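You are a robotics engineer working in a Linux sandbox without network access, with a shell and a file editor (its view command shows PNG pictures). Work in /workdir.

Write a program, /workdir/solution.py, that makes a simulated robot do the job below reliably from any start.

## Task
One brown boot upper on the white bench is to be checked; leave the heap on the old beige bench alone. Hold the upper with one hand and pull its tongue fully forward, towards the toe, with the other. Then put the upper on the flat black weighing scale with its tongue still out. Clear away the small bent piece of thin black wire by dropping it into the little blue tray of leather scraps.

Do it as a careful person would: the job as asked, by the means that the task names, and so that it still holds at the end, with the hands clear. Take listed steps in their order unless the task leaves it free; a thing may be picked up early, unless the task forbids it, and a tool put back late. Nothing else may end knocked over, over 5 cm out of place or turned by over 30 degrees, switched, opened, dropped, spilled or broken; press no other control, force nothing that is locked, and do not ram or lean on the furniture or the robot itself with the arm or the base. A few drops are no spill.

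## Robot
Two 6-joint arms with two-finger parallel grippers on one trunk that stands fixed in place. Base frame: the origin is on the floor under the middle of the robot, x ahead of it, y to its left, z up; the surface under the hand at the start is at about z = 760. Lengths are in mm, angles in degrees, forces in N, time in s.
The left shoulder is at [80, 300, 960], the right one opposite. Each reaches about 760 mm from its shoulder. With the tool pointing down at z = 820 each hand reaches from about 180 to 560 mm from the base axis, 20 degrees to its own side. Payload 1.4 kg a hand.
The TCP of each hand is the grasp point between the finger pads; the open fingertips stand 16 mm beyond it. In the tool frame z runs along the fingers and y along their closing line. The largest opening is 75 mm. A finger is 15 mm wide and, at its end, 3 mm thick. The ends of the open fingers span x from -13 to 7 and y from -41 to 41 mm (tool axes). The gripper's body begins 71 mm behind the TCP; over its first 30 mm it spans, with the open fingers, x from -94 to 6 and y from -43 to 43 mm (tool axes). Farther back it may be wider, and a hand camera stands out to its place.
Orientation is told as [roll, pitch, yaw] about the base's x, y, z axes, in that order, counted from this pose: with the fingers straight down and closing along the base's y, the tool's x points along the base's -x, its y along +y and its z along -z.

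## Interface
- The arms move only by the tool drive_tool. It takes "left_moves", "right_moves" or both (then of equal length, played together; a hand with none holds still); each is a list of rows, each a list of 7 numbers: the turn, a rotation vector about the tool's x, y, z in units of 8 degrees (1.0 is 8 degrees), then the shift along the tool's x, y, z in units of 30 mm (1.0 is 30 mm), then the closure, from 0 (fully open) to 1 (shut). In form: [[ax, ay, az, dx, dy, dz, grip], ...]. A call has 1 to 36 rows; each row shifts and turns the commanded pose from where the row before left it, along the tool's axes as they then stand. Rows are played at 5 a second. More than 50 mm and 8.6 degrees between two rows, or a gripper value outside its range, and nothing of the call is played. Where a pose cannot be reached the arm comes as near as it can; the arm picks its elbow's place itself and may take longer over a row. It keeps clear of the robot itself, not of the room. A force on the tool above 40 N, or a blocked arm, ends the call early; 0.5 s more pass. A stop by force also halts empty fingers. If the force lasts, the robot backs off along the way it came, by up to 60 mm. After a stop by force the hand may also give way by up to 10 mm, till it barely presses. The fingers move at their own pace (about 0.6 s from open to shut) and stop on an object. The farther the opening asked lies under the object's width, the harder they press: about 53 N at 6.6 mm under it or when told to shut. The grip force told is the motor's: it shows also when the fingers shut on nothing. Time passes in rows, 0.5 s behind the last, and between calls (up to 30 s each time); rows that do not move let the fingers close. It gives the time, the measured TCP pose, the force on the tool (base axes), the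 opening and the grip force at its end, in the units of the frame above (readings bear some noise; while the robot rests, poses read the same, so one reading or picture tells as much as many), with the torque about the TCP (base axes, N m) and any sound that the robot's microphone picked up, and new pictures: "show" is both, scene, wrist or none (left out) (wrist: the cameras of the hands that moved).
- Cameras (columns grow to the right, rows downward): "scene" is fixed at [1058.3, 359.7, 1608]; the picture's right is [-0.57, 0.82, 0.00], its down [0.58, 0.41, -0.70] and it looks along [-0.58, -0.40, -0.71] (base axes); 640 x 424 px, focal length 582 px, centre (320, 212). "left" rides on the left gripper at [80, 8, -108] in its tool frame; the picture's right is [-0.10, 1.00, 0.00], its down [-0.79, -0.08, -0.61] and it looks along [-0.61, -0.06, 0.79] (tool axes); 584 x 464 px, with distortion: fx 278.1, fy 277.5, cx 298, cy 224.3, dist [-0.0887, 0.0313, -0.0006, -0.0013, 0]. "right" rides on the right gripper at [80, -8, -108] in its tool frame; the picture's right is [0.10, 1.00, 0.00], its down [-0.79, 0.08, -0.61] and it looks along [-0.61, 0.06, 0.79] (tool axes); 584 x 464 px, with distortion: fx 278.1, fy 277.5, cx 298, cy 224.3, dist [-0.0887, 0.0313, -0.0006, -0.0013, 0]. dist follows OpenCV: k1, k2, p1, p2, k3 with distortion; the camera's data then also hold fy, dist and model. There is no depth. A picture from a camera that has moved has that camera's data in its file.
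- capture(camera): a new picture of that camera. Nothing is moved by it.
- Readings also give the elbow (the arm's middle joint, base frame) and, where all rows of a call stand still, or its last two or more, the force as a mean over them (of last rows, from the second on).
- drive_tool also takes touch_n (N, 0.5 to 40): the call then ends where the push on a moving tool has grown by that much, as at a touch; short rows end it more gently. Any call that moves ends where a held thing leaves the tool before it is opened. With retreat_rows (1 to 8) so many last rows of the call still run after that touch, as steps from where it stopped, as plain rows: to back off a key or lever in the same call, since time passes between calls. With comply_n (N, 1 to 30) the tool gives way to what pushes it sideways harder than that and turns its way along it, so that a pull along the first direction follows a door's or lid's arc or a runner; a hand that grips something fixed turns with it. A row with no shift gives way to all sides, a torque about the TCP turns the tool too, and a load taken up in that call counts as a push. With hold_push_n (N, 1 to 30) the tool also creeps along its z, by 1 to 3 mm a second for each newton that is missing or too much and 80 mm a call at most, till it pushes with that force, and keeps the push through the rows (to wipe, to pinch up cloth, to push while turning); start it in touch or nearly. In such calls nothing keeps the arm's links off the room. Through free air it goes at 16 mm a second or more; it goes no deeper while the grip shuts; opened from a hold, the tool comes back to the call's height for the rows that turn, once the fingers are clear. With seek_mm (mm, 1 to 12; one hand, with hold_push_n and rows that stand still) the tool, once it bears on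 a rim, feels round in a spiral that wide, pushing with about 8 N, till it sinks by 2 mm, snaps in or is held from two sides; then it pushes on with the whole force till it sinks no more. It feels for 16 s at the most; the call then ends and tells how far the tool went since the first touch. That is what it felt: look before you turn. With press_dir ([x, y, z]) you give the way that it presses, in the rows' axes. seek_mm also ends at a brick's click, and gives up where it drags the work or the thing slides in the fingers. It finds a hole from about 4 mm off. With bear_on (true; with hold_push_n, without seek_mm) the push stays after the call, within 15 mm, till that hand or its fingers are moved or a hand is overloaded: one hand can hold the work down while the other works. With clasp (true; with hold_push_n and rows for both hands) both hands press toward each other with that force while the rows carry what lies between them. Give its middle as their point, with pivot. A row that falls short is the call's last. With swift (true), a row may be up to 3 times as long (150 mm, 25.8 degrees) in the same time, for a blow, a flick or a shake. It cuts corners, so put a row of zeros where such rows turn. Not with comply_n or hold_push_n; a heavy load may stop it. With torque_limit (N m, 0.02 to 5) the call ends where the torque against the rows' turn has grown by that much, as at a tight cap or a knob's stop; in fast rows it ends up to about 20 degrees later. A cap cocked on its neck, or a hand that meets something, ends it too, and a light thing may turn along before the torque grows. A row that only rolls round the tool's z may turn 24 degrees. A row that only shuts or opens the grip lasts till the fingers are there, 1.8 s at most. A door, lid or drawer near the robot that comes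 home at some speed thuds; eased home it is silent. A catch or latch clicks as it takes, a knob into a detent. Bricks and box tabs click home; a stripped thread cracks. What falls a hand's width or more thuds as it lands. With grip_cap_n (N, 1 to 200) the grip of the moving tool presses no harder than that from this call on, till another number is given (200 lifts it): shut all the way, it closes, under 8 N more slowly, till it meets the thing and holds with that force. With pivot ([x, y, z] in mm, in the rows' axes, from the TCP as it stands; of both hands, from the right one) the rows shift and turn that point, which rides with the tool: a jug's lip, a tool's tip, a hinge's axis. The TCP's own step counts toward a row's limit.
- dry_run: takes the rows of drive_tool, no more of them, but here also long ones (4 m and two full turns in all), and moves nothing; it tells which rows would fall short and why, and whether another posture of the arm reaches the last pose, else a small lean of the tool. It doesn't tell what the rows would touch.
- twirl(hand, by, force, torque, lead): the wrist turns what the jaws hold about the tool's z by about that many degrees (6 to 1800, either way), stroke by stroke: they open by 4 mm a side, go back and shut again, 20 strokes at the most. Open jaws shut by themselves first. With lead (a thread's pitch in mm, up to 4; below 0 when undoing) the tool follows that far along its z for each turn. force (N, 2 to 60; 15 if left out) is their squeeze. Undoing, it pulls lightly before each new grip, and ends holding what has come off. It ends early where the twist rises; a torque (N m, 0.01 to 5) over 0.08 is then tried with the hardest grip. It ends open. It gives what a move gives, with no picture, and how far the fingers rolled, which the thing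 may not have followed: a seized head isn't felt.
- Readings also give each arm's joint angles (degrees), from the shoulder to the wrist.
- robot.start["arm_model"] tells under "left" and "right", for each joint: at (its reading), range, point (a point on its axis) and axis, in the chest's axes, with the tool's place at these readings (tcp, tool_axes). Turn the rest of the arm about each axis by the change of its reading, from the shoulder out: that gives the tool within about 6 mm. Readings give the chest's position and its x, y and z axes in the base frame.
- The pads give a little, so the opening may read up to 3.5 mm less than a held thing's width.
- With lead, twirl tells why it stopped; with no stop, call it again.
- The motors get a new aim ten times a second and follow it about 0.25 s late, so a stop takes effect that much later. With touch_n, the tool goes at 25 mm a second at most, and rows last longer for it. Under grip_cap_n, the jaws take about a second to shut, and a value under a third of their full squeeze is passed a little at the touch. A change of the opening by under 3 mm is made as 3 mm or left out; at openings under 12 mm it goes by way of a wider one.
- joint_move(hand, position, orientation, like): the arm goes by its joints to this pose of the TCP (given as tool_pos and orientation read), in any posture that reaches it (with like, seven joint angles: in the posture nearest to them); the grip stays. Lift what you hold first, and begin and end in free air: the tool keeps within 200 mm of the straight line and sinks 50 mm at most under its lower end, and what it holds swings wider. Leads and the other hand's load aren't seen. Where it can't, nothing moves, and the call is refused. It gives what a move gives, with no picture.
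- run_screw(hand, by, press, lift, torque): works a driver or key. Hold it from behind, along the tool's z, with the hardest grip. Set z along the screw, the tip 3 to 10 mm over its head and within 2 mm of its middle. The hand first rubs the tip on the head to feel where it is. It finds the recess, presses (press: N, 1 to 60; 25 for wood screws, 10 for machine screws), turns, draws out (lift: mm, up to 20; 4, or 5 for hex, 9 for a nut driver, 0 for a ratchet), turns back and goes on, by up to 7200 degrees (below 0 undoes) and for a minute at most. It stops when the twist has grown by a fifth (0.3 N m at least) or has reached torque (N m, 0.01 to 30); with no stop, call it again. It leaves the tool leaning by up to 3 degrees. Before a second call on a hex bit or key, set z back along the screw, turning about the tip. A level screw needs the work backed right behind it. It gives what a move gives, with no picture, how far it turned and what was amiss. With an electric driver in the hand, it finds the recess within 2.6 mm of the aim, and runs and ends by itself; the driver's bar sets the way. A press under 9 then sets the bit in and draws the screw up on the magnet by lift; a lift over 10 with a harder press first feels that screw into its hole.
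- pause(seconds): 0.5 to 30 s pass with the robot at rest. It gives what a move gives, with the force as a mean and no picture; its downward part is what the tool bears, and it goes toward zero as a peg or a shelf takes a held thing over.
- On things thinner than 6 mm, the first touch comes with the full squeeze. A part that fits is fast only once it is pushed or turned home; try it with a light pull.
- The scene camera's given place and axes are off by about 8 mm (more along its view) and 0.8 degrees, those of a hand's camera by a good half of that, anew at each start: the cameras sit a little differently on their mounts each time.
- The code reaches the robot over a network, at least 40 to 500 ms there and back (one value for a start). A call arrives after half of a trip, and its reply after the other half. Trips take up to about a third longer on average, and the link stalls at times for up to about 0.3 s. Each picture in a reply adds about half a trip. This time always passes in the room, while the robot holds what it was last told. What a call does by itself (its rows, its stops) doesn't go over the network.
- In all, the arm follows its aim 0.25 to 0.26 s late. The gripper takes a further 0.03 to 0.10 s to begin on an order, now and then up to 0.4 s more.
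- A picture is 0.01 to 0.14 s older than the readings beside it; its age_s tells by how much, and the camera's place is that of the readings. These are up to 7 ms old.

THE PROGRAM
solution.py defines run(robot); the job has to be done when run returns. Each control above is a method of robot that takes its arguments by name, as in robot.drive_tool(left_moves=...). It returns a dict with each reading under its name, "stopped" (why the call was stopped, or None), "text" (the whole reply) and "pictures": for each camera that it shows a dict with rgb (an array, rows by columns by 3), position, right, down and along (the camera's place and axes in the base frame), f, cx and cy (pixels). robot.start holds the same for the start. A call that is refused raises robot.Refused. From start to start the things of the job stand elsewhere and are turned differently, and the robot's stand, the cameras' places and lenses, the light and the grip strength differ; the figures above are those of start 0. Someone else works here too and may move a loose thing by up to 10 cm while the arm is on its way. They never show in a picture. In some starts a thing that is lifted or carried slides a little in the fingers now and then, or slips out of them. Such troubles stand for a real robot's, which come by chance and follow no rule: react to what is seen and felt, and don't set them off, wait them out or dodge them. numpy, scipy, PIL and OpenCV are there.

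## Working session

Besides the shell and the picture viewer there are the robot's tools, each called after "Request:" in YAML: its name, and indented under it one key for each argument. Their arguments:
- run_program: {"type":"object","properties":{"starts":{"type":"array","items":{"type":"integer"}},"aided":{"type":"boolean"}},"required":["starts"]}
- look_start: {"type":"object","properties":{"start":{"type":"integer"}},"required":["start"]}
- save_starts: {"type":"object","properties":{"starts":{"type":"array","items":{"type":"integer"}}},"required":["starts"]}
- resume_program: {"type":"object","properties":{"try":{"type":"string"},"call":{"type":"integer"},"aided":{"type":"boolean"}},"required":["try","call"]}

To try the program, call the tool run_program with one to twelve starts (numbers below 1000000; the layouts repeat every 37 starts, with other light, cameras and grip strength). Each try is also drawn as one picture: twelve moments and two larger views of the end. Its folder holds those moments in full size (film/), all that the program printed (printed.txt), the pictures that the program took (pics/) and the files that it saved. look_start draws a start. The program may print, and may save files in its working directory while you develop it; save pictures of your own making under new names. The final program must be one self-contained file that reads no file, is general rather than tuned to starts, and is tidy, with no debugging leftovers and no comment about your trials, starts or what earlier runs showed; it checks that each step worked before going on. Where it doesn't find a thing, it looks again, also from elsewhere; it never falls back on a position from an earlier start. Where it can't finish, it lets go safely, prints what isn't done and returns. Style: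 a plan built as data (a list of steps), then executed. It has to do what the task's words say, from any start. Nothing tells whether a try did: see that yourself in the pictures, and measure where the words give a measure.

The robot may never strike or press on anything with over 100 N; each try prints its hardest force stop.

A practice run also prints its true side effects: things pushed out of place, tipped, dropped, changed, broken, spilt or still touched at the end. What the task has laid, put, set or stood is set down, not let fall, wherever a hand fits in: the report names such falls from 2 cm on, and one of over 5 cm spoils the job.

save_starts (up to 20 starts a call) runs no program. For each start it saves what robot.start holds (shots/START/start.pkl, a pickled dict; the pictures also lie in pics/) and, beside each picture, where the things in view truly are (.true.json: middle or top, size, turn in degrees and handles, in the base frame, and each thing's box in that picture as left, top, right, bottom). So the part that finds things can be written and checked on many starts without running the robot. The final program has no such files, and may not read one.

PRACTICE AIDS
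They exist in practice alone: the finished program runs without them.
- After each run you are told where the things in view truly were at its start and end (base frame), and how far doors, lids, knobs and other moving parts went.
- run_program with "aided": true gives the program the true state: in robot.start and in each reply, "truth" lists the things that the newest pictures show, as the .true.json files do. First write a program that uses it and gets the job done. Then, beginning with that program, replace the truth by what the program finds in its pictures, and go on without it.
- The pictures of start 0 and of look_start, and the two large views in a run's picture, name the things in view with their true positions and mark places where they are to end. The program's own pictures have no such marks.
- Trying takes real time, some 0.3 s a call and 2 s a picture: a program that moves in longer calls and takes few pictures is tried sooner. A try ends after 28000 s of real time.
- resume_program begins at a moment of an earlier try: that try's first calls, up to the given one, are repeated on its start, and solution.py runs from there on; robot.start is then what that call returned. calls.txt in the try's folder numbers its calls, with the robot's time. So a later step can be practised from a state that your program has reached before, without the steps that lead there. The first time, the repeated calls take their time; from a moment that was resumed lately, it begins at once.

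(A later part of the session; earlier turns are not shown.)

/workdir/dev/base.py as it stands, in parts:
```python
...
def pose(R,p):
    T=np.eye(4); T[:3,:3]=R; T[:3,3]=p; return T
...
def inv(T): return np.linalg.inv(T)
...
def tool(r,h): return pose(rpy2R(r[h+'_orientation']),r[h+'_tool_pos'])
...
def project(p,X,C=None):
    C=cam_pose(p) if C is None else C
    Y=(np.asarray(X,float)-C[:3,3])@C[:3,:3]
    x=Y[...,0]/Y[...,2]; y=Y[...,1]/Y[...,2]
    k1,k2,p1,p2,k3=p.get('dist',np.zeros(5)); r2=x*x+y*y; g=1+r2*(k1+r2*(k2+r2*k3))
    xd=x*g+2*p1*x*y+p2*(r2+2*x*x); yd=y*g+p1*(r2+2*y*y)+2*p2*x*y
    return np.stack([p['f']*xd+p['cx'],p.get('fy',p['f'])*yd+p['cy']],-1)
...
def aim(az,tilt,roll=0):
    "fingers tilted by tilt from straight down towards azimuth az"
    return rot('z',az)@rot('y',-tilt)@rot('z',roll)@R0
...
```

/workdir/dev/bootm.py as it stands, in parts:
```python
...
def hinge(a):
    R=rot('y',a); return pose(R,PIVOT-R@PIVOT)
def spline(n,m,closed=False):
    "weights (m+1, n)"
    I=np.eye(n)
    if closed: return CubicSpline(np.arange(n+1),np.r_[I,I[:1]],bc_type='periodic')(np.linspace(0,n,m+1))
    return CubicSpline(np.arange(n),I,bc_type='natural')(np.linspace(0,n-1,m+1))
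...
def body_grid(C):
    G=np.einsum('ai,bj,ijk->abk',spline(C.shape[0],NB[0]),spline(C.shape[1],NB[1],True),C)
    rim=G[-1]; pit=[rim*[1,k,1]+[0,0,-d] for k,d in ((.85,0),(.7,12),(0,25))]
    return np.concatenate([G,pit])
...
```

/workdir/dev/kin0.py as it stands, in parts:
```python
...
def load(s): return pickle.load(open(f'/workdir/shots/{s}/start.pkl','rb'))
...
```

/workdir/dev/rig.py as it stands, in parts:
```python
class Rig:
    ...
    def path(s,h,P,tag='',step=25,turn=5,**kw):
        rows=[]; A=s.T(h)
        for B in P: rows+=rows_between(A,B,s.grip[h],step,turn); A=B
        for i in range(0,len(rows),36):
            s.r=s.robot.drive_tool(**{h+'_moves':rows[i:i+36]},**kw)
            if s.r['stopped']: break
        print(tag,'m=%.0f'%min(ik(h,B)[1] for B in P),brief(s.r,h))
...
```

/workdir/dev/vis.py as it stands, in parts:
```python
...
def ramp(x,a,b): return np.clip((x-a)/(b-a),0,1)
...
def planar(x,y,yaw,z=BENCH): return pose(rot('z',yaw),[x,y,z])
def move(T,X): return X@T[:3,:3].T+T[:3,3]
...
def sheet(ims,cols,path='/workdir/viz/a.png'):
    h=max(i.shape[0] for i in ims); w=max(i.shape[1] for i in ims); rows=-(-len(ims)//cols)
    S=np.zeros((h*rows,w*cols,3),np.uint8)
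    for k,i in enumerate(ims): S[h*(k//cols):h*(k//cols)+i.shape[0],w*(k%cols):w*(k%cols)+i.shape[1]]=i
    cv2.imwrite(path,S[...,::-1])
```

View /workdir/start0/pics/000_scene.png

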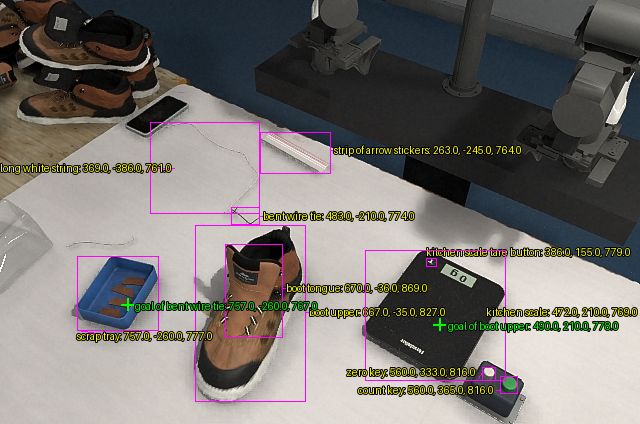

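```bash
cd /workdir; cat dev/kin0.py; python3 - <<'E'
import json,sys
sys.path.insert(0,'dev')
for s in range(37):
    T=json.load(open(f'shots/{s}/pics/000_scene.true.json'))['things']
    d={}
    for t in T:
        if t['name']=='boot upper' and t['centre'][1]<-450: continue
        d[t['name']]=t
    f=lambda n,k='centre': [round(x) for x in d[n][k][:2]]+[round(d[n].get('yaw',0))] if n in d and k in d[n] else None
    print(s,'boot',f('boot upper'),'pan',f('kitchen scale pan','top'),'wire',f('bent wire tie'),'tray',f('scrap tray'))
T=json.load(open(f'shots/0/pics/000_scene.true.json'))
for t in T['things']: print(t)
print({k:v for k,v in T.items() if k!='things'})
E
```

```text
import numpy as np, pickle
from scipy.spatial.transform import Rotation as Rot
def load(s): return pickle.load(open(f'/workdir/shots/{s}/start.pkl','rb'))
def poe(m,q):
    R=np.eye(3); t=np.zeros(3); pts=[];axs=[]
    for at,p,a,v in zip(m['at'],m['point'],m['axis'],q):
        p=np.array(p);a=np.array(a)
        pts.append(R@p+t); axs.append(R@a)
        if np.linalg.norm(a)<.5: continue
        r=Rot.from_rotvec(a/np.linalg.norm(a)*np.radians(v-at)).as_matrix()
        t=t+R@(p-r@p); R=R@r
    return R@np.array(m['tcp'])+t, R@np.array(m['tool_axes']).T, np.array(pts),np.array(axs)
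if __name__=='__main__':
    np.set_printoptions(precision=3,suppress=True,linewidth=150)
    for s in (0,2,16):
      for h in ('left','right'):
        m=load(s)['arm_model'][h]
        p,R,pts,axs=poe(m,[0,0,0,90,90,90,0])
        print(s,h,p,R.round(3).tolist()); print(pts.round(1).tolist()); 
        if s==0: print(axs.round(3).tolist())
0 boot [667, -35, 11] pan [490, 210, -90] wire [483, -210, -95] tray [757, -260, 109]
1 boot [498, 23, -171] pan [575, 260, -90] wire [592, -286, -116] tray [806, -143, -48]
2 boot [571, 49, -2] pan [518, 263, -90] wire [540, -54, -29] tray [812, -110, 56]
3 boot [724, -94, -175] pan [584, 160, -90] wire [631, -216, 141] tray [782, -279, 49]
4 boot [516, 48, -171] pan [518, 305, -90] wire [487, -98, 162] tray [710, -224, 125]
5 boot [596, 17, 0] pan [418, 256, -90] wire [404, 31, 87] tray [502, -171, 3]
6 boot [494, 79, -13] pan [468, 271, -90] wire [525, -68, -158] tray [652, -94, 12]
7 boot [664, 33, 3] pan [547, 210, -90] wire [602, -127, -121] tray [800, -252, -128]
8 boot [568, -128, 71] pan [536, 160, -90] wire [409, -240, 171] tray [803, -272, 76]
9 boot [467, 34, -1] pan [534, 210, -90] wire [557, -147, -117] tray [666, -216, 100]
10 boot [471, 41, -2] pan [418, 255, -90] wire [352, -54, -12] tray [684, -152, 151]
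11 boot [688, 9, 15] pan [555, 210, -90] wire [483, -169, 179] tray [785, -190, 148]
12 boot [494, 14, 5] pan [418, 246, -90] wire [410, -160, -58] tray [551, -189, -175]
13 boot [543, -102, -177] pan [549, 160, -90] wire [634, -252, -121] tray [759, -318, 171]
14 boot [661, -80, -5] pan [497, 160, -90] wire [427, -173, 16] tray [596, -264, -148]
15 boot [582, 103, 7] pan [468, 319, -90] wire [466, -38, -58] tray [597, -63, -2]
16 boot [591, 8, 169] pan [469, 210, -90] wire [550, -208, -13] tray [706, -246, 5]
17 boot [681, -22, 22] pan [533, 210, -90] wire [484, -195, 103] tray [823, -198, -87]
18 boot [541, -18, 179] pan [468, 201, -90] wire [410, -199, 79] tray [694, -167, -54]
19 boot [499, 21, -8] pan [551, 260, -90] wire [501, -169, -165] tray [646, -179, -119]
20 boot [583, -26, -171] pan [575, 210, -90] wire [468, -155, -131] tray [699, -246, 99]
21 boot [610, 13, 176] pan [624, 210, -90] wire [560, -182, -151] tray [758, -154, 47]
22 boot [524, 5, -13] pan [573, 210, -90] wire [591, -284, -138] tray [778, -244, 17]
23 boot [662, -72, -4] pan [577, 210, -90] wire [665, -252, 129] tray [833, -226, 117]
24 boot [493, -25, 168] pan [548, 210, -90] wire [507, -198, 23] tray [795, -244, -142]
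25 boot [557, -56, 170] pan [515, 210, -90] wire [600, -245, -149] tray [766, -283, -96]
26 boot [459, 10, -10] pan [534, 210, -90] wire [400, -216, 125] tray [709, -209, 172]
27 boot [579, 27, -5] pan [510, 260, -90] wire [379, -107, 117] tray [623, -192, -146]
28 boot [447, 38, 21] pan [514, 260, -90] wire [472, -162, 17] tray [659, -231, -74]
29 boot [662, -55, -176] pan [590, 160, -90] wire [532, -214, -52] tray [702, -211, 98]
30 boot [594, -4, -2] pan [541, 210, -90] wire [512, -182, 116] tray [639, -183, 162]
31 boot [504, 20, 168] pan [592, 210, -90] wire [494, -162, 21] tray [828, -282, -98]
32 boot [481, -34, 177] pan [513, 210, -90] wire [528, -200, -175] tray [720, -246, -13]
33 boot [599, -33, 165] pan [542, 210, -90] wire [409, -184, -85] tray [681, -237, 127]
34 boot [568, -9, 178] pan [474, 210, -90] wire [349, -177, -83] tray [498, -156, -84]
35 boot [562, 21, -3] pan [541, 210, -90] wire [451, -210, -123] tray [588, -258, 50]
36 boot [462, -70, 100] pan [468, 221, -90] wire [419, -267, 27] tray [726, -269, -148]
{'name': 'boot upper', 'centre': [667.0, -35.0, 827.0], 'size': [295.0, 119.0, 134.0], 'yaw': 11.0, 'tilt': 0, 'foot_top_z': [760.0, 894.0], 'box': [195, 225, 305, 401]}
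{'name': 'boot tongue', 'centre': [670.0, -36.0, 869.0], 'handles': [[662.0, -38.0, 910.0]], 'moves': 'turns', 'axis': [-0.19, 0.98, 0.0], 'pivot': [707.0, -28.0, 822.0], 'now': -0.0, 'shut_open': [0.0, 75.0], 'box': [225, 244, 282, 337]}
{'name': 'kitchen scale pan', 'top': [490.0, 210.0, 778.0], 'size': [146.0, 140.0], 'yaw': -90.0}
{'name': 'bent wire tie', 'centre': [483.0, -210.0, 774.0], 'size': [59.0, 28.0, 27.0], 'yaw': -95.0, 'tilt': 11, 'foot_top_z': [757.0, 790.0], 'box': [231, 207, 259, 224]}
{'name': 'scrap tray', 'centre': [757.0, -260.0, 777.0], 'size': [90.0, 120.0, 35.0], 'yaw': 109.0, 'tilt': 0, 'foot_top_z': [760.0, 795.0], 'box': [77, 256, 158, 330]}
{'name': 'strip of arrow stickers', 'centre': [263.0, -245.0, 764.0], 'corners': [[291.0, -159.0, 771.0], [248.0, -156.0, 760.0], [232.0, -330.0, 760.0], [275.0, -334.0, 771.0]], 'top_z': 771.0, 'own_corners': [[248.0, -156.0, 760.0], [232.0, -330.0, 760.0], [275.0, -334.0, 771.0], [291.0, -159.0, 771.0]], 'lies_open': 0.89, 'box': [260, 132, 330, 173]}
{'name': 'kitchen scale tare button', 'centre': [386.0, 155.0, 779.0], 'handles': [[386.0, 155.0, 781.0]], 'moves': 'slides', 'axis': [0.0, 0.0, -1.0], 'now': -0.0, 'shut_open': [0.0, 2.0], 'box': [426, 258, 436, 266]}
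{'name': 'kitchen scale', 'centre': [472.0, 210.0, 769.0], 'size': [170.0, 220.0, 18.0], 'yaw': -90.0, 'tilt': 0, 'foot_top_z': [760.0, 778.0], 'box': [365, 250, 505, 380]}
{'name': 'zero key', 'centre': [560.0, 333.0, 816.0], 'handles': [[560.0, 333.0, 822.0]], 'moves': 'slides', 'axis': [0.0, 0.0, -1.0], 'now': -0.0, 'shut_open': [0.0, 6.0], 'box': [482, 367, 495, 380]}
{'name': 'count key', 'centre': [560.0, 365.0, 816.0], 'handles': [[560.0, 365.0, 822.0]], 'moves': 'slides', 'axis': [0.0, 0.0, -1.0], 'now': -0.0, 'shut_open': [0.0, 6.0], 'box': [500, 376, 517, 393]}
{'name': 'long white string', 'centre': [369.0, -386.0, 761.0], 'corners': [[495.0, -250.0, 761.0], [375.0, -260.0, 761.0], [322.0, -517.0, 761.0], [415.0, -544.0, 761.0]], 'top_z': 761.0, 'box': [150, 122, 259, 213]}
{'time_s': 0.0}
```

```bash
cd /workdir; export OMP_NUM_THREADS=1 OPENBLAS_NUM_THREADS=1; cat > dev/g1.py <<'E'
import sys; sys.path.insert(0,'/workdir/dev')
from vis import *
import glob
ims=[]
for p in ['runs/005_start19','runs/006_start26','runs/007_start26','runs/008_start26','runs/009_start26']:
    L=pickle.load(open(p+'/log.pkl','rb'))
    for l in L:
        if l['h']=='scene': print(p,l['tag'],l['r']['left_tool_pos'],l['r']['left_orientation'],l['r']['right_tool_pos'],l['r']['right_orientation'])
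E
python3 dev/g1.py; ls runs/008_start26 runs/008_start26/film
```

```text
runs/005_start19 start [249.3, 113.6, 1032.7] [0.0, -0.5, -0.1] [321.2, -330.2, 1049.5] [-0.2, -19.6, 0.0]
runs/005_start19 pre [378.3, 62.0, 991.3] [0.4, -10.0, -98.0] [321.2, -330.3, 1049.5] [-0.2, -19.6, 0.0]
runs/005_start19 at [375.7, 37.4, 860.6] [-0.1, -10.1, -98.0] [321.0, -330.3, 1049.3] [-0.2, -19.6, 0.0]
runs/005_start19 held [375.0, 37.3, 858.8] [-0.3, -10.1, -97.9] [321.0, -330.3, 1049.3] [-0.2, -19.6, 0.0]
runs/005_start19 lifted [372.5, 39.9, 876.9] [-1.7, -9.2, -97.7] [320.9, -330.3, 1049.2] [-0.2, -19.6, 0.0]
runs/005_start19 lifted [372.9, 40.0, 896.6] [-1.7, -9.2, -97.7] [320.9, -330.4, 1049.2] [-0.2, -19.6, 0.0]
runs/005_start19 turned [393.8, 65.1, 900.8] [-1.0, -9.3, -132.8] [320.8, -330.4, 1049.2] [-0.2, -19.6, 0.0]
runs/005_start19 down [393.6, 65.7, 860.8] [-0.1, -9.2, -133.0] [320.8, -330.4, 1049.2] [-0.2, -19.6, 0.0]
runs/005_start19 pre tongue [393.6, 65.9, 860.7] [-0.1, -9.2, -132.9] [557.3, -80.8, 970.3] [0.8, 59.6, -96.5]
runs/005_start19 at tongue [393.5, 66.0, 860.5] [-0.1, -9.2, -132.9] [557.7, -68.1, 966.0] [1.6, 60.0, -95.2]
runs/005_start19 pinched [393.5, 66.2, 860.3] [-0.2, -9.2, -132.9] [559.6, -67.1, 966.8] [2.0, 60.0, -94.7]
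runs/005_start19 pull 15 [393.3, 66.2, 860.1] [-0.2, -9.2, -132.9] [595.4, -68.9, 973.9] [-23.7, 57.7, -116.6]
runs/005_start19 pull 30 [393.3, 66.3, 860.0] [-0.2, -9.2, -132.9] [601.8, -68.5, 969.0] [-20.5, 58.8, -113.9]
runs/005_start19 pull 45 [393.2, 66.4, 859.9] [-0.2, -9.2, -132.9] [595.9, -69.1, 945.1] [-27.8, 56.1, -120.1]
runs/005_start19 pull 60 [392.9, 66.0, 860.3] [-0.2, -9.2, -132.9] [595.9, -68.8, 936.5] [-28.3, 55.8, -120.4]
runs/005_start19 pull 75 [392.8, 65.8, 860.2] [-0.2, -9.2, -132.9] [592.5, -66.9, 908.9] [-32.2, 54.2, -123.4]
runs/005_start19 pull 82 [393.0, 65.8, 860.6] [-0.2, -9.2, -132.9] [595.0, -68.4, 914.0] [-31.4, 54.7, -122.8]
runs/005_start19 let go [393.0, 65.8, 860.6] [-0.2, -9.2, -132.9] [593.6, -68.6, 910.2] [-32.2, 54.3, -123.5]
runs/005_start19 away [393.1, 66.0, 860.7] [-0.2, -9.2, -132.9] [595.3, -74.0, 899.1] [-31.4, 54.4, -122.9]
runs/005_start19 later [393.1, 66.0, 860.7] [-0.2, -9.2, -132.9] [595.3, -74.0, 899.1] [-31.4, 54.4, -122.9]
runs/006_start26 start [306.1, 300.0, 1031.4] [-0.4, 0.1, 0.0] [320.8, -330.0, 1050.0] [-0.2, -19.5, -0.1]
runs/006_start26 pre [339.7, 52.0, 980.7] [0.6, -10.1, -100.1] [320.0, -329.9, 1049.6] [-0.2, -19.7, 0.0]
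runs/006_start26 near [339.9, 39.7, 907.6] [0.3, -10.0, -100.0] [319.9, -329.9, 1049.6] [-0.2, -19.7, 0.0]
runs/006_start26 at [337.4, 33.0, 862.9] [-0.1, -9.9, -99.9] [319.9, -330.0, 1049.5] [-0.2, -19.7, 0.0]
runs/006_start26 held [335.5, 32.9, 862.0] [-0.7, -10.1, -99.9] [319.8, -330.0, 1049.5] [-0.2, -19.7, 0.0]
runs/006_start26 lifted [329.1, 38.9, 873.9] [-3.2, -8.7, -99.3] [319.7, -330.0, 1049.4] [-0.2, -19.7, -0.1]
runs/006_start26 lifted [328.4, 38.4, 890.5] [-3.4, -8.5, -99.4] [319.7, -330.0, 1049.4] [-0.2, -19.7, -0.1]
runs/006_start26 turned [405.3, 94.2, 915.0] [0.6, -9.7, -149.7] [319.6, -330.1, 1049.3] [-0.2, -19.7, -0.1]
runs/006_start26 down [408.4, 93.5, 902.1] [1.0, -9.3, -149.8] [319.6, -330.1, 1049.3] [-0.2, -19.7, -0.1]
runs/006_start26 pre tongue [408.2, 93.6, 901.9] [1.0, -9.3, -149.8] [387.8, -53.4, 963.6] [0.1, -60.8, 27.9]
runs/006_start26 at tongue [412.2, 101.1, 901.7] [0.1, -7.8, -148.4] [417.2, -36.4, 913.4] [-0.5, -56.8, 28.8]
runs/006_start26 pinched [412.1, 100.7, 901.3] [0.1, -7.9, -148.3] [417.5, -35.9, 914.0] [-0.4, -57.2, 28.7]
runs/006_start26 pull 15 [411.9, 100.8, 901.2] [0.1, -7.9, -148.3] [430.2, -58.9, 923.3] [25.3, -54.5, 7.5]
runs/006_start26 pull 30 [412.0, 100.8, 900.9] [0.1, -7.9, -148.3] [443.4, -83.2, 935.2] [47.6, -48.0, -10.5]
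runs/006_start26 pull 45 [411.9, 100.8, 900.8] [0.0, -7.9, -148.3] [451.3, -107.2, 918.0] [61.0, -36.1, -19.1]
runs/006_start26 pull 60 [411.7, 100.9, 900.7] [0.0, -8.0, -148.3] [467.9, -127.3, 911.7] [72.8, -24.9, -25.3]
runs/006_start26 pull 75 [411.6, 100.9, 900.5] [0.0, -8.0, -148.3] [477.5, -146.7, 893.9] [82.0, -13.2, -28.0]
runs/006_start26 pull 82 [411.6, 100.9, 900.4] [0.0, -8.0, -148.3] [479.6, -153.6, 886.3] [85.9, -7.2, -29.1]
runs/006_start26 let go [411.4, 101.0, 900.6] [-0.1, -8.0, -148.4] [479.7, -154.0, 886.1] [85.9, -7.1, -29.2]
runs/006_start26 away [411.3, 101.0, 900.5] [-0.1, -8.0, -148.4] [442.7, -223.6, 884.8] [85.9, -6.4, -29.1]
runs/006_start26 later [411.3, 101.0, 900.5] [-0.1, -8.0, -148.4] [442.7, -223.6, 884.8] [85.9, -6.4, -29.1]
runs/007_start26 start [306.1, 300.0, 1031.4] [-0.4, 0.1, 0.0] [320.7, -329.7, 1049.3] [0.1, -19.6, -0.2]
runs/007_start26 pre [339.7, 52.4, 980.0] [0.5, -10.0, -100.0] [320.3, -329.7, 1049.2] [0.0, -19.6, -0.1]
runs/007_start26 near [339.6, 39.1, 909.0] [0.2, -10.3, -100.1] [320.3, -329.8, 1049.1] [0.0, -19.6, -0.1]
runs/007_start26 at [337.4, 32.9, 862.7] [0.1, -10.3, -100.0] [320.2, -329.8, 1049.0] [0.0, -19.6, -0.1]
runs/007_start26 held [335.8, 34.1, 861.4] [-0.4, -9.9, -99.8] [320.2, -329.7, 1049.0] [0.0, -19.6, -0.1]
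runs/007_start26 lifted [329.0, 39.1, 873.9] [-2.9, -8.6, -99.4] [320.2, -329.8, 1048.9] [0.0, -19.6, -0.1]
runs/007_start26 lifted [329.3, 39.0, 890.8] [-3.2, -8.4, -99.4] [320.1, -329.9, 1048.9] [0.0, -19.6, -0.1]
runs/007_start26 turned [440.0, 63.5, 916.5] [0.9, -10.0, -141.9] [320.1, -329.8, 1048.8] [0.0, -19.6, -0.1]
runs/007_start26 down [447.7, 66.3, 865.9] [0.6, -9.6, -142.2] [320.0, -329.8, 1048.8] [0.0, -19.6, -0.1]
runs/007_start26 pre tongue [447.9, 66.1, 865.5] [0.7, -9.6, -142.2] [447.2, -85.6, 965.7] [-0.6, -61.1, 36.1]
runs/007_start26 at tongue [453.0, 71.4, 865.6] [0.8, -8.7, -141.3] [473.3, -63.6, 932.9] [0.1, -59.8, 36.3]
runs/007_start26 pinched [454.9, 71.9, 865.2] [0.9, -8.4, -140.6] [470.6, -61.2, 934.3] [1.4, -59.8, 35.5]
runs/007_start26 pull 15 [454.8, 71.8, 865.2] [0.9, -8.4, -140.7] [488.1, -89.9, 943.7] [27.5, -56.8, 12.5]
runs/007_start26 pull 30 [454.8, 71.8, 865.2] [0.9, -8.4, -140.7] [507.1, -112.4, 944.2] [50.0, -48.2, -4.9]
runs/007_start26 pull 45 [454.7, 71.8, 865.2] [0.9, -8.4, -140.7] [526.0, -137.5, 939.3] [64.1, -37.3, -14.6]
runs/007_start26 pull 60 [454.6, 71.7, 865.1] [0.9, -8.4, -140.7] [543.9, -159.6, 923.0] [74.8, -25.2, -20.3]
runs/007_start26 pull 75 [454.5, 71.7, 865.1] [0.9, -8.4, -140.7] [558.6, -179.8, 903.8] [83.8, -12.9, -23.1]
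runs/007_start26 pull 82 [454.5, 71.7, 865.1] [0.9, -8.4, -140.7] [562.8, -187.4, 892.0] [87.0, -6.9, -23.4]
runs/007_start26 let go [454.5, 71.7, 865.1] [0.9, -8.5, -140.8] [562.4, -187.6, 890.3] [86.8, -6.5, -23.3]
runs/007_start26 away [454.4, 71.6, 865.0] [0.9, -8.5, -140.8] [533.2, -261.4, 885.1] [86.5, -5.4, -23.5]
runs/007_start26 later [454.4, 71.6, 865.0] [0.9, -8.5, -140.8] [533.2, -261.4, 885.1] [86.5, -5.4, -23.5]
runs/008_start26 start [447.8, 66.3, 866.0] [0.6, -9.6, -142.2] [320.1, -329.7, 1049.0] [0.0, -19.6, -0.1]
runs/008_start26 pre tongue [448.1, 66.2, 865.6] [0.7, -9.6, -142.2] [436.2, -82.7, 967.0] [-0.6, -55.4, 36.1]
runs/008_start26 at tongue [448.5, 66.3, 865.5] [0.7, -9.6, -142.2] [482.2, -47.1, 917.3] [0.0, -54.6, 36.5]
runs/008_start26 pinched [449.1, 66.5, 864.9] [0.8, -9.4, -141.2] [485.1, -45.6, 920.4] [1.2, -55.0, 34.3]
runs/008_start26 pull 15 [449.4, 66.6, 864.7] [0.8, -9.4, -141.0] [500.6, -66.9, 930.4] [25.2, -51.7, 14.6]
runs/008_start26 pull 30 [450.2, 66.6, 864.7] [0.9, -9.2, -141.1] [517.8, -92.6, 933.5] [45.2, -43.2, 0.0]
runs/008_start26 pull 45 [452.7, 67.2, 864.9] [1.1, -8.5, -141.4] [533.4, -114.7, 928.5] [59.8, -33.2, -9.5]
runs/008_start26 pull 60 [456.0, 68.8, 865.2] [1.3, -7.7, -141.3] [550.6, -134.6, 917.7] [71.6, -21.8, -14.9]
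runs/008_start26 pull 75 [462.7, 70.3, 865.9] [2.0, -6.1, -140.0] [567.8, -144.0, 908.6] [81.9, -13.1, -16.9]
runs/008_start26 pull 85 [464.0, 68.7, 865.8] [2.5, -5.9, -140.2] [568.1, -151.5, 905.0] [88.6, -7.9, -14.9]
runs/008_start26 let go [459.2, 64.8, 865.0] [2.6, -8.0, -141.6] [579.6, -181.6, 900.3] [88.3, -7.2, -19.6]
runs/008_start26 away [458.3, 64.6, 864.9] [2.5, -8.2, -141.7] [556.8, -243.2, 882.9] [87.4, -3.9, -20.0]
runs/008_start26 later [458.3, 64.6, 864.9] [2.5, -8.2, -141.7] [556.8, -243.2, 882.9] [87.4, -3.9, -20.0]
runs/008_start26:
calls.txt
film
film.png
log.pkl
pics
printed.txt
solution.py

runs/008_start26/film:
00_0s.png
01_12s.png
02_17s.png
03_25s.png
04_33s.png
05_41s.png
06_43s.png
07_48s.png
08_52s.png
09_57s.png
10_78s.png
11_78s.png
```

```bash
cd /workdir; export OMP_NUM_THREADS=1 OPENBLAS_NUM_THREADS=1; cat > dev/g1.py <<'E'
import sys; sys.path.insert(0,'/workdir/dev')
from vis import *
ims=[]
def add(l,h):
    pic=l['pic']; T=tool(l['r'],h); c=move(T,np.array([-10,0,-60.])); u,v=project(pic,c).astype(int)
    u=np.clip(u,75,565); v=np.clip(v,75,349); k=3
    im=cv2.resize((255*(pic['rgb'][v-75:v+75,u-75:u+75]/255.)**.5).astype(np.uint8),None,fx=k,fy=k,interpolation=cv2.INTER_CUBIC)
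    for p,col in (((0,0,16),(255,0,0)),((80,0,-108),(0,255,0)),((-44,0,-71),(0,0,255)),((-44,0,-166),(255,255,0))):
        q=(project(pic,move(T,np.array(p,float)))-[u-75,v-75]+.5)*k; cv2.circle(im,tuple(q.astype(int)),3,col,-1)
    ims.append(im)
for p,tags in [('runs/005_start19',[('pre','left'),('lifted','left'),('pre tongue','right'),('away','right')]),('runs/007_start26',[('pre','left'),('pre tongue','right'),('pull 45','right'),('away','right')])]:
    L=pickle.load(open(p+'/log.pkl','rb'))
    for t,h in tags: add([l for l in L if l['h']=='scene' and l['tag']==t][0],h)
sheet(ims,4)
E
python3 dev/g1.py
```

```text
(no output)
```

View /workdir/viz/a.png

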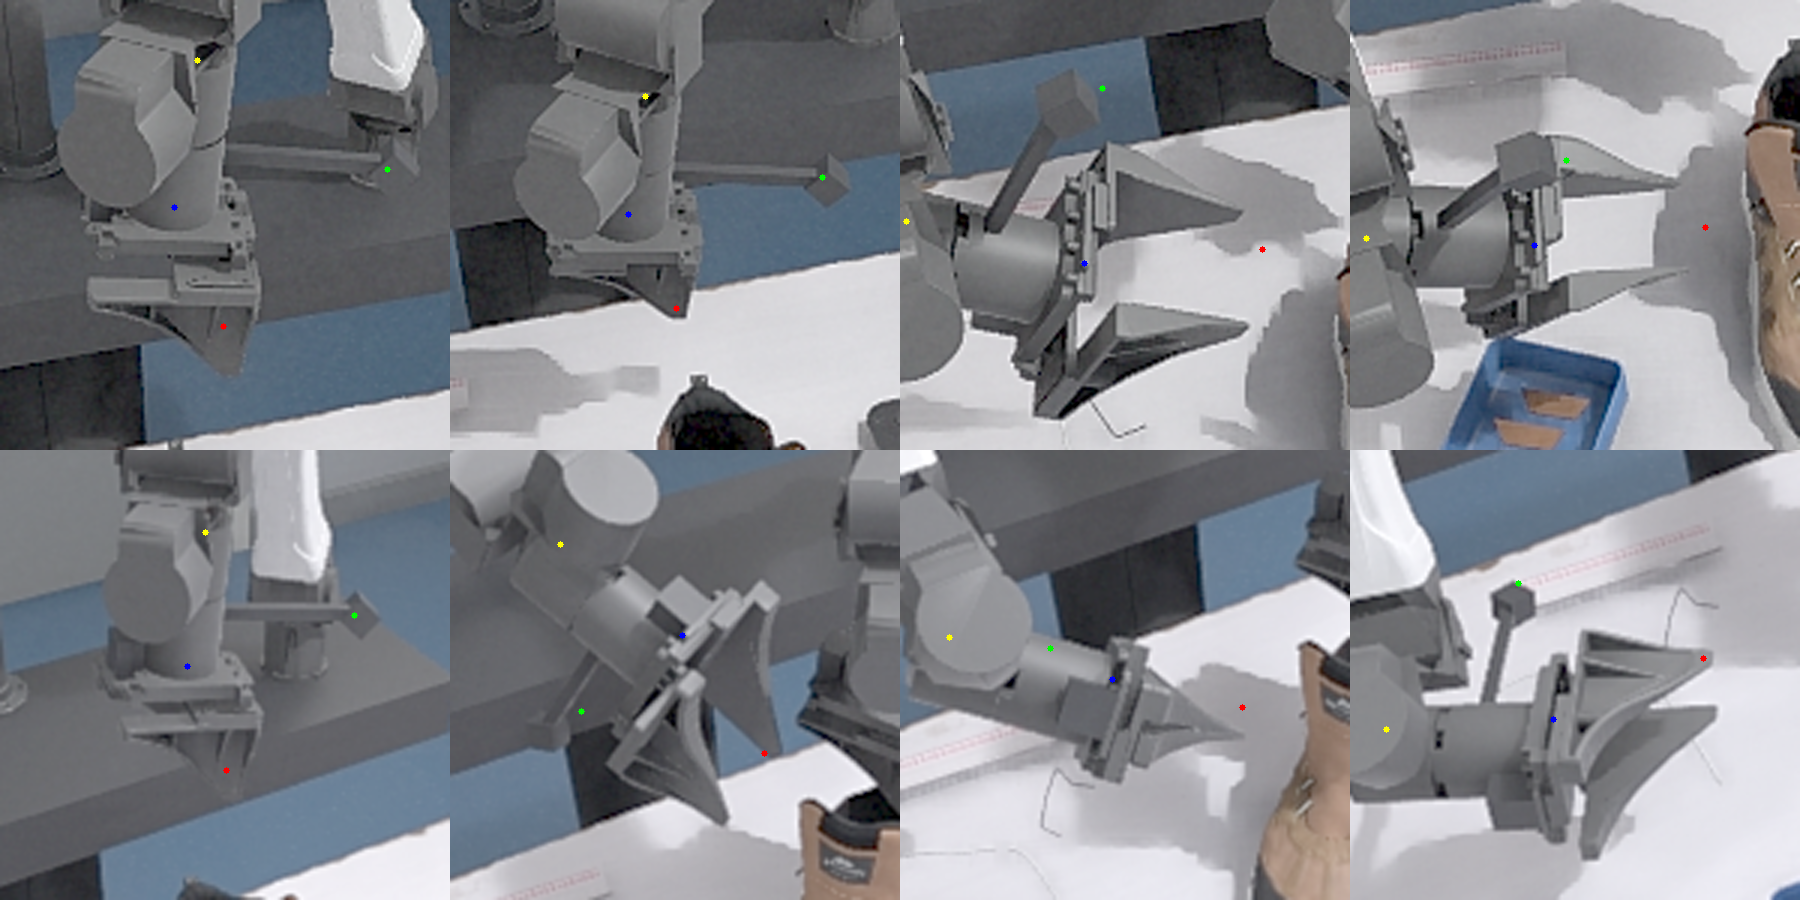

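```bash
cd /workdir; export OMP_NUM_THREADS=1 OPENBLAS_NUM_THREADS=1; cat > dev/g2.py <<'E'
import sys; sys.path.insert(0,'/workdir/dev')
from bootm import *
np.set_printoptions(precision=0,suppress=True,linewidth=200)
Cb,Ct,Lb,Lt=pickle.load(open('dev/model.pkl','rb'))
for r in Cb: print(r.T)
print(Ct.transpose(0,2,1))
V=pickle.load(open('dev/all_views.pkl','rb'))
H=[v for v in V if v['kind']!='scene' and v['fit']>.7 and v['ang']<5]
ims=[]
def pick(az,el):
    best=None
    for v in H:
        c=move(inv(v['O']['boot']),v['C'][:3,3])-[-60,0,110]; u=c/np.linalg.norm(c)
        d=u@[np.cos(np.radians(el))*np.cos(np.radians(az)),np.cos(np.radians(el))*np.sin(np.radians(az)),np.sin(np.radians(el))]
        if best is None or d>best[0]: best=(d,v)
    return best[1]
for az,el in ((0,90),(180,60),(0,50),(90,50),(180,25),(90,10),(135,35),(-135,35)):
    v=pick(az,el); pic=v['pic']; u,w=project(pic,move(v['O']['boot'],np.array([-60,0,110.])),v['C']).astype(int)
    u=np.clip(u,75,500); w=np.clip(w,75,380)
    im=cv2.resize((255*(pic['rgb'][w-75:w+75,u-75:u+75]/255.)**.45).astype(np.uint8),None,fx=3,fy=3,interpolation=cv2.INTER_CUBIC)
    for p in body_grid(Cb)[28][::6]:
        q=(project(pic,move(v['O']['boot'],p),v['C'])-[u-75,w-75]+.5)*3; cv2.circle(im,tuple(q.astype(int)),2,(0,255,0),-1)
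    ims.append(im)
sheet(ims,4)
E
python3 dev/g2.py
```

```text
[[ 137.  130.  110.   81.   49.   17.  -16.  -49.  -77. -102. -122. -137. -142. -136. -121. -101.  -77.  -50.  -18.   15.   47.   80.  109.  128.]
 [   7.   30.   48.   52.   52.   50.   46.   42.   43.   42.   35.   20.   -0.  -21.  -36.  -43.  -46.  -45.  -45.  -49.  -52.  -48.  -38.  -16.]
 [  31.   30.   25.   21.   18.   18.   19.   18.   18.   20.   19.   18.   19.   19.   21.   20.   17.   14.   14.   14.   15.   18.   21.   27.]]
[[ 120.  119.  101.   73.   44.   14.  -17.  -48.  -75. -100. -122. -134. -139. -135. -121. -100.  -76.  -49.  -19.   11.   41.   70.   97.  118.]
 [   5.   26.   45.   51.   51.   50.   46.   43.   44.   44.   35.   19.    0.  -19.  -34.  -43.  -47.  -46.  -46.  -49.  -52.  -50.  -37.  -15.]
 [  40.   40.   35.   31.   30.   34.   40.   42.   40.   38.   36.   36.   37.   36.   37.   38.   40.   40.   36.   31.   28.   29.   34.   39.]]
[[ 112.  106.   87.   64.   37.   10.  -17.  -44.  -71.  -97. -120. -132. -137. -133. -120.  -99.  -73.  -46.  -19.    8.   34.   60.   82.  101.]
 [   4.   23.   38.   45.   44.   47.   45.   43.   42.   39.   32.   18.    1.  -17.  -31.  -41.  -45.  -44.  -45.  -46.  -48.  -47.  -33.  -14.]
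 [  48.   47.   44.   42.   45.   53.   61.   65.   61.   55.   53.   53.   54.   54.   53.   56.   61.   64.   60.   51.   45.   43.   45.   47.]]
[[  91.   86.   72.   52.   30.    6.  -18.  -42.  -69.  -96. -118. -129. -138. -131. -119.  -97.  -71.  -44.  -19.    4.   27.   49.   68.   83.]
 [   2.   17.   29.   38.   38.   39.   40.   42.   38.   35.   29.   16.    1.  -14.  -28.  -36.  -40.  -42.  -40.  -41.  -40.  -41.  -28.  -12.]
 [  50.   48.   48.   52.   58.   67.   80.   88.   84.   76.   71.   70.   74.   73.   74.   77.   84.   88.   80.   67.   58.   55.   51.   49.]]
[[  73.   69.   57.   40.   21.    1.  -18.  -41.  -68.  -95. -115. -127. -134. -129. -118.  -97.  -70.  -43.  -20.    0.   20.   39.   56.   67.]
 [   0.   13.   22.   29.   35.   35.   37.   37.   35.   32.   25.   14.   -0.  -13.  -26.  -33.  -35.  -39.  -36.  -35.  -36.  -33.  -24.  -11.]
 [  52.   53.   54.   60.   71.   83.  101.  113.  109.   98.   90.   90.   93.   95.   95.   99.  108.  112.  101.   84.   72.   64.   57.   53.]]
[[  55.   52.   42.   28.   11.   -6.  -21.  -41.  -67.  -92. -110. -123. -128. -126. -114.  -96.  -70.  -43.  -21.   -4.   13.   30.   44.   52.]
 [  -1.   10.   19.   25.   27.   29.   30.   32.   32.   30.   22.   12.   -1.  -14.  -23.  -29.  -31.  -33.  -32.  -29.  -27.  -25.  -20.  -12.]
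 [  60.   60.   64.   71.   82.   99.  124.  138.  133.  115.  107.  109.  111.  111.  109.  116.  130.  134.  121.   98.   84.   73.   64.   61.]]
[[[ 47.  49.  50.  49.  46.]
  [-19. -11.  -2.   8.  19.]
  [ 59.  60.  60.  59.  56.]]

 [[ 20.  26.  28.  27.  21.]
  [-27. -15.  -1.  13.  27.]
  [ 68.  73.  74.  72.  67.]]

 [[ -6.   7.  12.   9.  -3.]
  [-36. -19.  -1.  17.  34.]
  [ 89.  92.  93.  92.  89.]]

 [[-22.  -4.   2.  -4. -19.]
  [-44. -22.   0.  21.  39.]
  [115. 115. 115. 116. 116.]]

 [[-29. -10.  -4. -10. -28.]
  [-49. -23.   1.  24.  45.]
  [144. 144. 143. 145. 145.]]

 [[-24. -12.  -8. -11. -23.]
  [-41. -19.   1.  22.  42.]
  [166. 171. 169. 172. 167.]]]
```

View /workdir/viz/a.png

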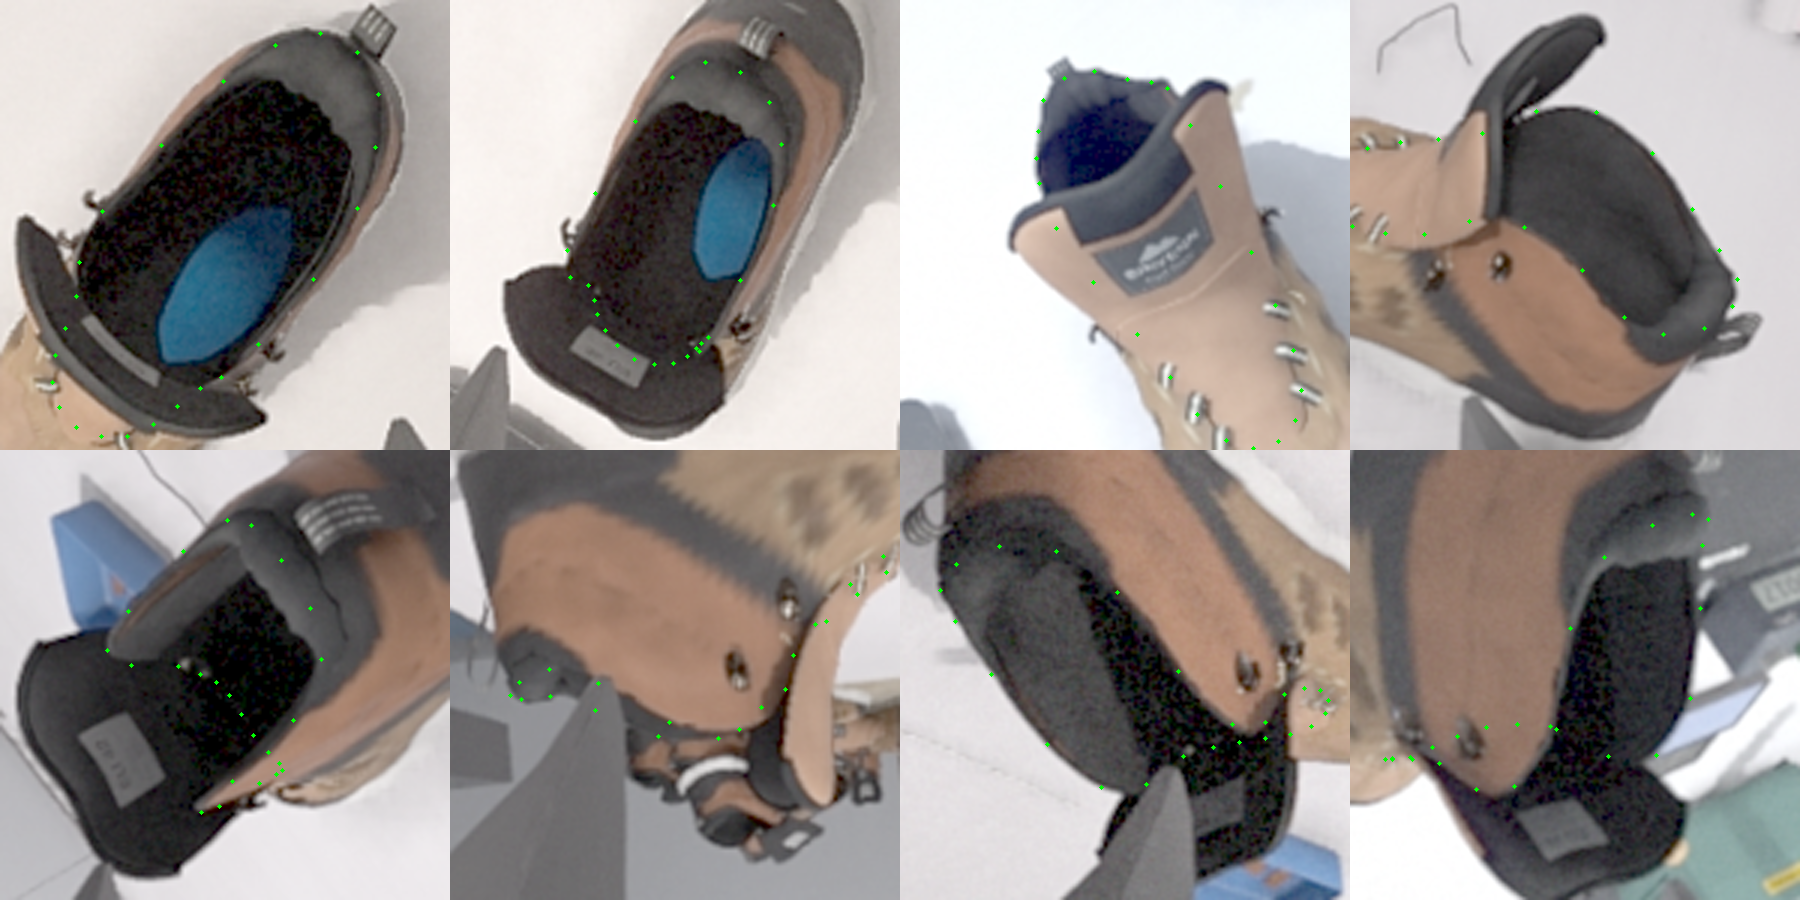

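```bash
cd /workdir; export OMP_NUM_THREADS=1 OPENBLAS_NUM_THREADS=1; cat > dev/coll.py <<'E'
import sys,json; sys.path.insert(0,'/workdir/dev')
from bootm import *
from scipy.spatial import cKDTree
Cb,Ct,Lb,Lt=pickle.load(open('/workdir/dev/model.pkl','rb'))
def dense(C,a,b,closed): return np.einsum('ai,bj,ijk->abk',spline(C.shape[0],a),spline(C.shape[1],b,closed),C)
G=dense(Cb,60,300,True)
t=np.gradient(G,axis=1); n=np.stack([t[...,1],-t[...,0],0*t[...,0]],-1); n/=np.linalg.norm(n,axis=2,keepdims=True)
th=4+14*ramp(G[...,0],-95,-112)*ramp(G[...,2],75,92)
body=np.concatenate([(G-n*th[...,None]*k).reshape(-1,3) for k in (0,.33,.66,1)])
loop=np.mgrid[-147:-130:3,-7:8:3,80:112:3].reshape(3,-1).T
sole=np.concatenate([G[0]*[1.04,1.08,0]+[0,0,z] for z in (2,8,14,20)])
Tg=dense(Ct,60,40,False); N=np.cross(np.gradient(Tg,axis=1),np.gradient(Tg,axis=0)); N/=np.linalg.norm(N,axis=2,keepdims=True)
tong=np.concatenate([(Tg+k*N).reshape(-1,3) for k in (-4,0,4)])
BODY=cKDTree(np.r_[body,loop,sole]); TONG=cKDTree(tong)
def fingers(w,step=2.5):
    P=[]
    for z in np.arange(16,-71,-step):
        x0=np.interp(-z,[-16,0,20,40,55,60],[-3,-12,-27,-50,-80,-94]); x1=np.interp(-z,[-16,0],[4,7]); t=np.interp(-z,[-16,60],[3,22])
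        for x in np.linspace(x0,x1,int((x1-x0)/step)+2):
            for k in (0,.5,1): P+=[(x,s*(w/2+t*k),z) for s in (1,-1)]
    return np.array(P)
def box(x,y,z,s=6): return np.mgrid[x[0]:x[1]+.1:s,y[0]:y[1]+.1:s,z[0]:z[1]+.1:s].reshape(3,-1).T
PALM=np.r_[box((-94,6),(-43,43),(-101,-71)),box((-74,-14),(-30,30),(-200,-101),10),box((-14,90),(-6,6),(-136,-124)),box((72,108),(-24,24),(-138,-102))]
def clear(Gs,w,ang=0,backs=(0,4,8,12,16,20,25,30,40,60,80)):
    H=np.r_[fingers(w),PALM]; best=25
    Hi=inv(hinge(ang))
    for b in backs:
        X=move(Gs,H-[0,0,b]); best=min(best,BODY.query(X,distance_upper_bound=best+.01)[0].min(),TONG.query(move(Hi,X),distance_upper_bound=best+.01)[0].min(),X[:,2].min())
        if best<1.5: break
    return best
def layouts():
    out=[]
    for s in range(37):
        d={}
        for t in json.load(open(f'/workdir/shots/{s}/pics/000_scene.true.json'))['things']:
            if t['name']=='boot upper' and t['centre'][1]<-450: continue
            d[t['name']]=t
        b=d['boot upper']; d['B']=planar(*b['centre'][:2],b['yaw']); out.append(d)
    return out
E
cat > dev/g3.py <<'E'
from coll import *
np.set_printoptions(precision=0,suppress=True,linewidth=200)
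# stations: point, outward normal azimuth
ST={'side70':((-70,31,117),93),'side85':((-85,30,106),98),'quart':((-102,24,97),120),'quart2':((-112,14,96),140),'heel':((-124,0,100),180)}
tilts=range(-70,71,10); print(' '*16,np.array(tilts))
for n,(p,az) in ST.items():
    for roll in (0,180):
        w={'heel':56,'quart2':48,'quart':42}.get(n,38)
        print(f'{n:8s}{roll:4d} w{w}',np.array([clear(pose(aim(az-90,t,roll),p),w) for t in tilts]))
E
cd dev; time python3 g3.py
```

```text
                 [-70 -60 -50 -40 -30 -20 -10   0  10  20  30  40  50  60  70]
side70     0 w38 [ 0.  0.  0.  0.  0.  0.  0.  0.  4. 13. 13. 13. 13. 13. 12.]
side70   180 w38 [ 0.  0.  0.  1. 11. 14. 14. 14. 13. 13. 11.  2.  0.  0.  0.]
side85     0 w38 [ 0.  0.  0.  0.  0.  0.  0.  0.  2. 10.  8.  7.  5.  2.  0.]
side85   180 w38 [0. 0. 1. 3. 8. 8. 7. 5. 3. 2. 1. 0. 0. 0. 0.]
quart      0 w42 [0. 0. 0. 0. 0. 0. 0. 0. 1. 6. 2. 1. 0. 0. 0.]
quart    180 w42 [0. 0. 0. 1. 6. 4. 1. 0. 0. 0. 0. 0. 0. 0. 0.]
quart2     0 w48 [0. 0. 0. 0. 0. 0. 0. 0. 3. 1. 1. 0. 0. 0. 0.]
quart2   180 w48 [0. 0. 0. 1. 3. 1. 0. 0. 0. 0. 0. 0. 0. 0. 0.]
heel       0 w56 [0. 0. 0. 0. 0. 0. 0. 0. 3. 4. 3. 0. 0. 0. 0.]
heel     180 w56 [0. 0. 0. 1. 4. 5. 3. 1. 0. 0. 0. 0. 0. 0. 0.]
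real	0m8.309s
user	0m8.179s
sys	0m0.125s
```

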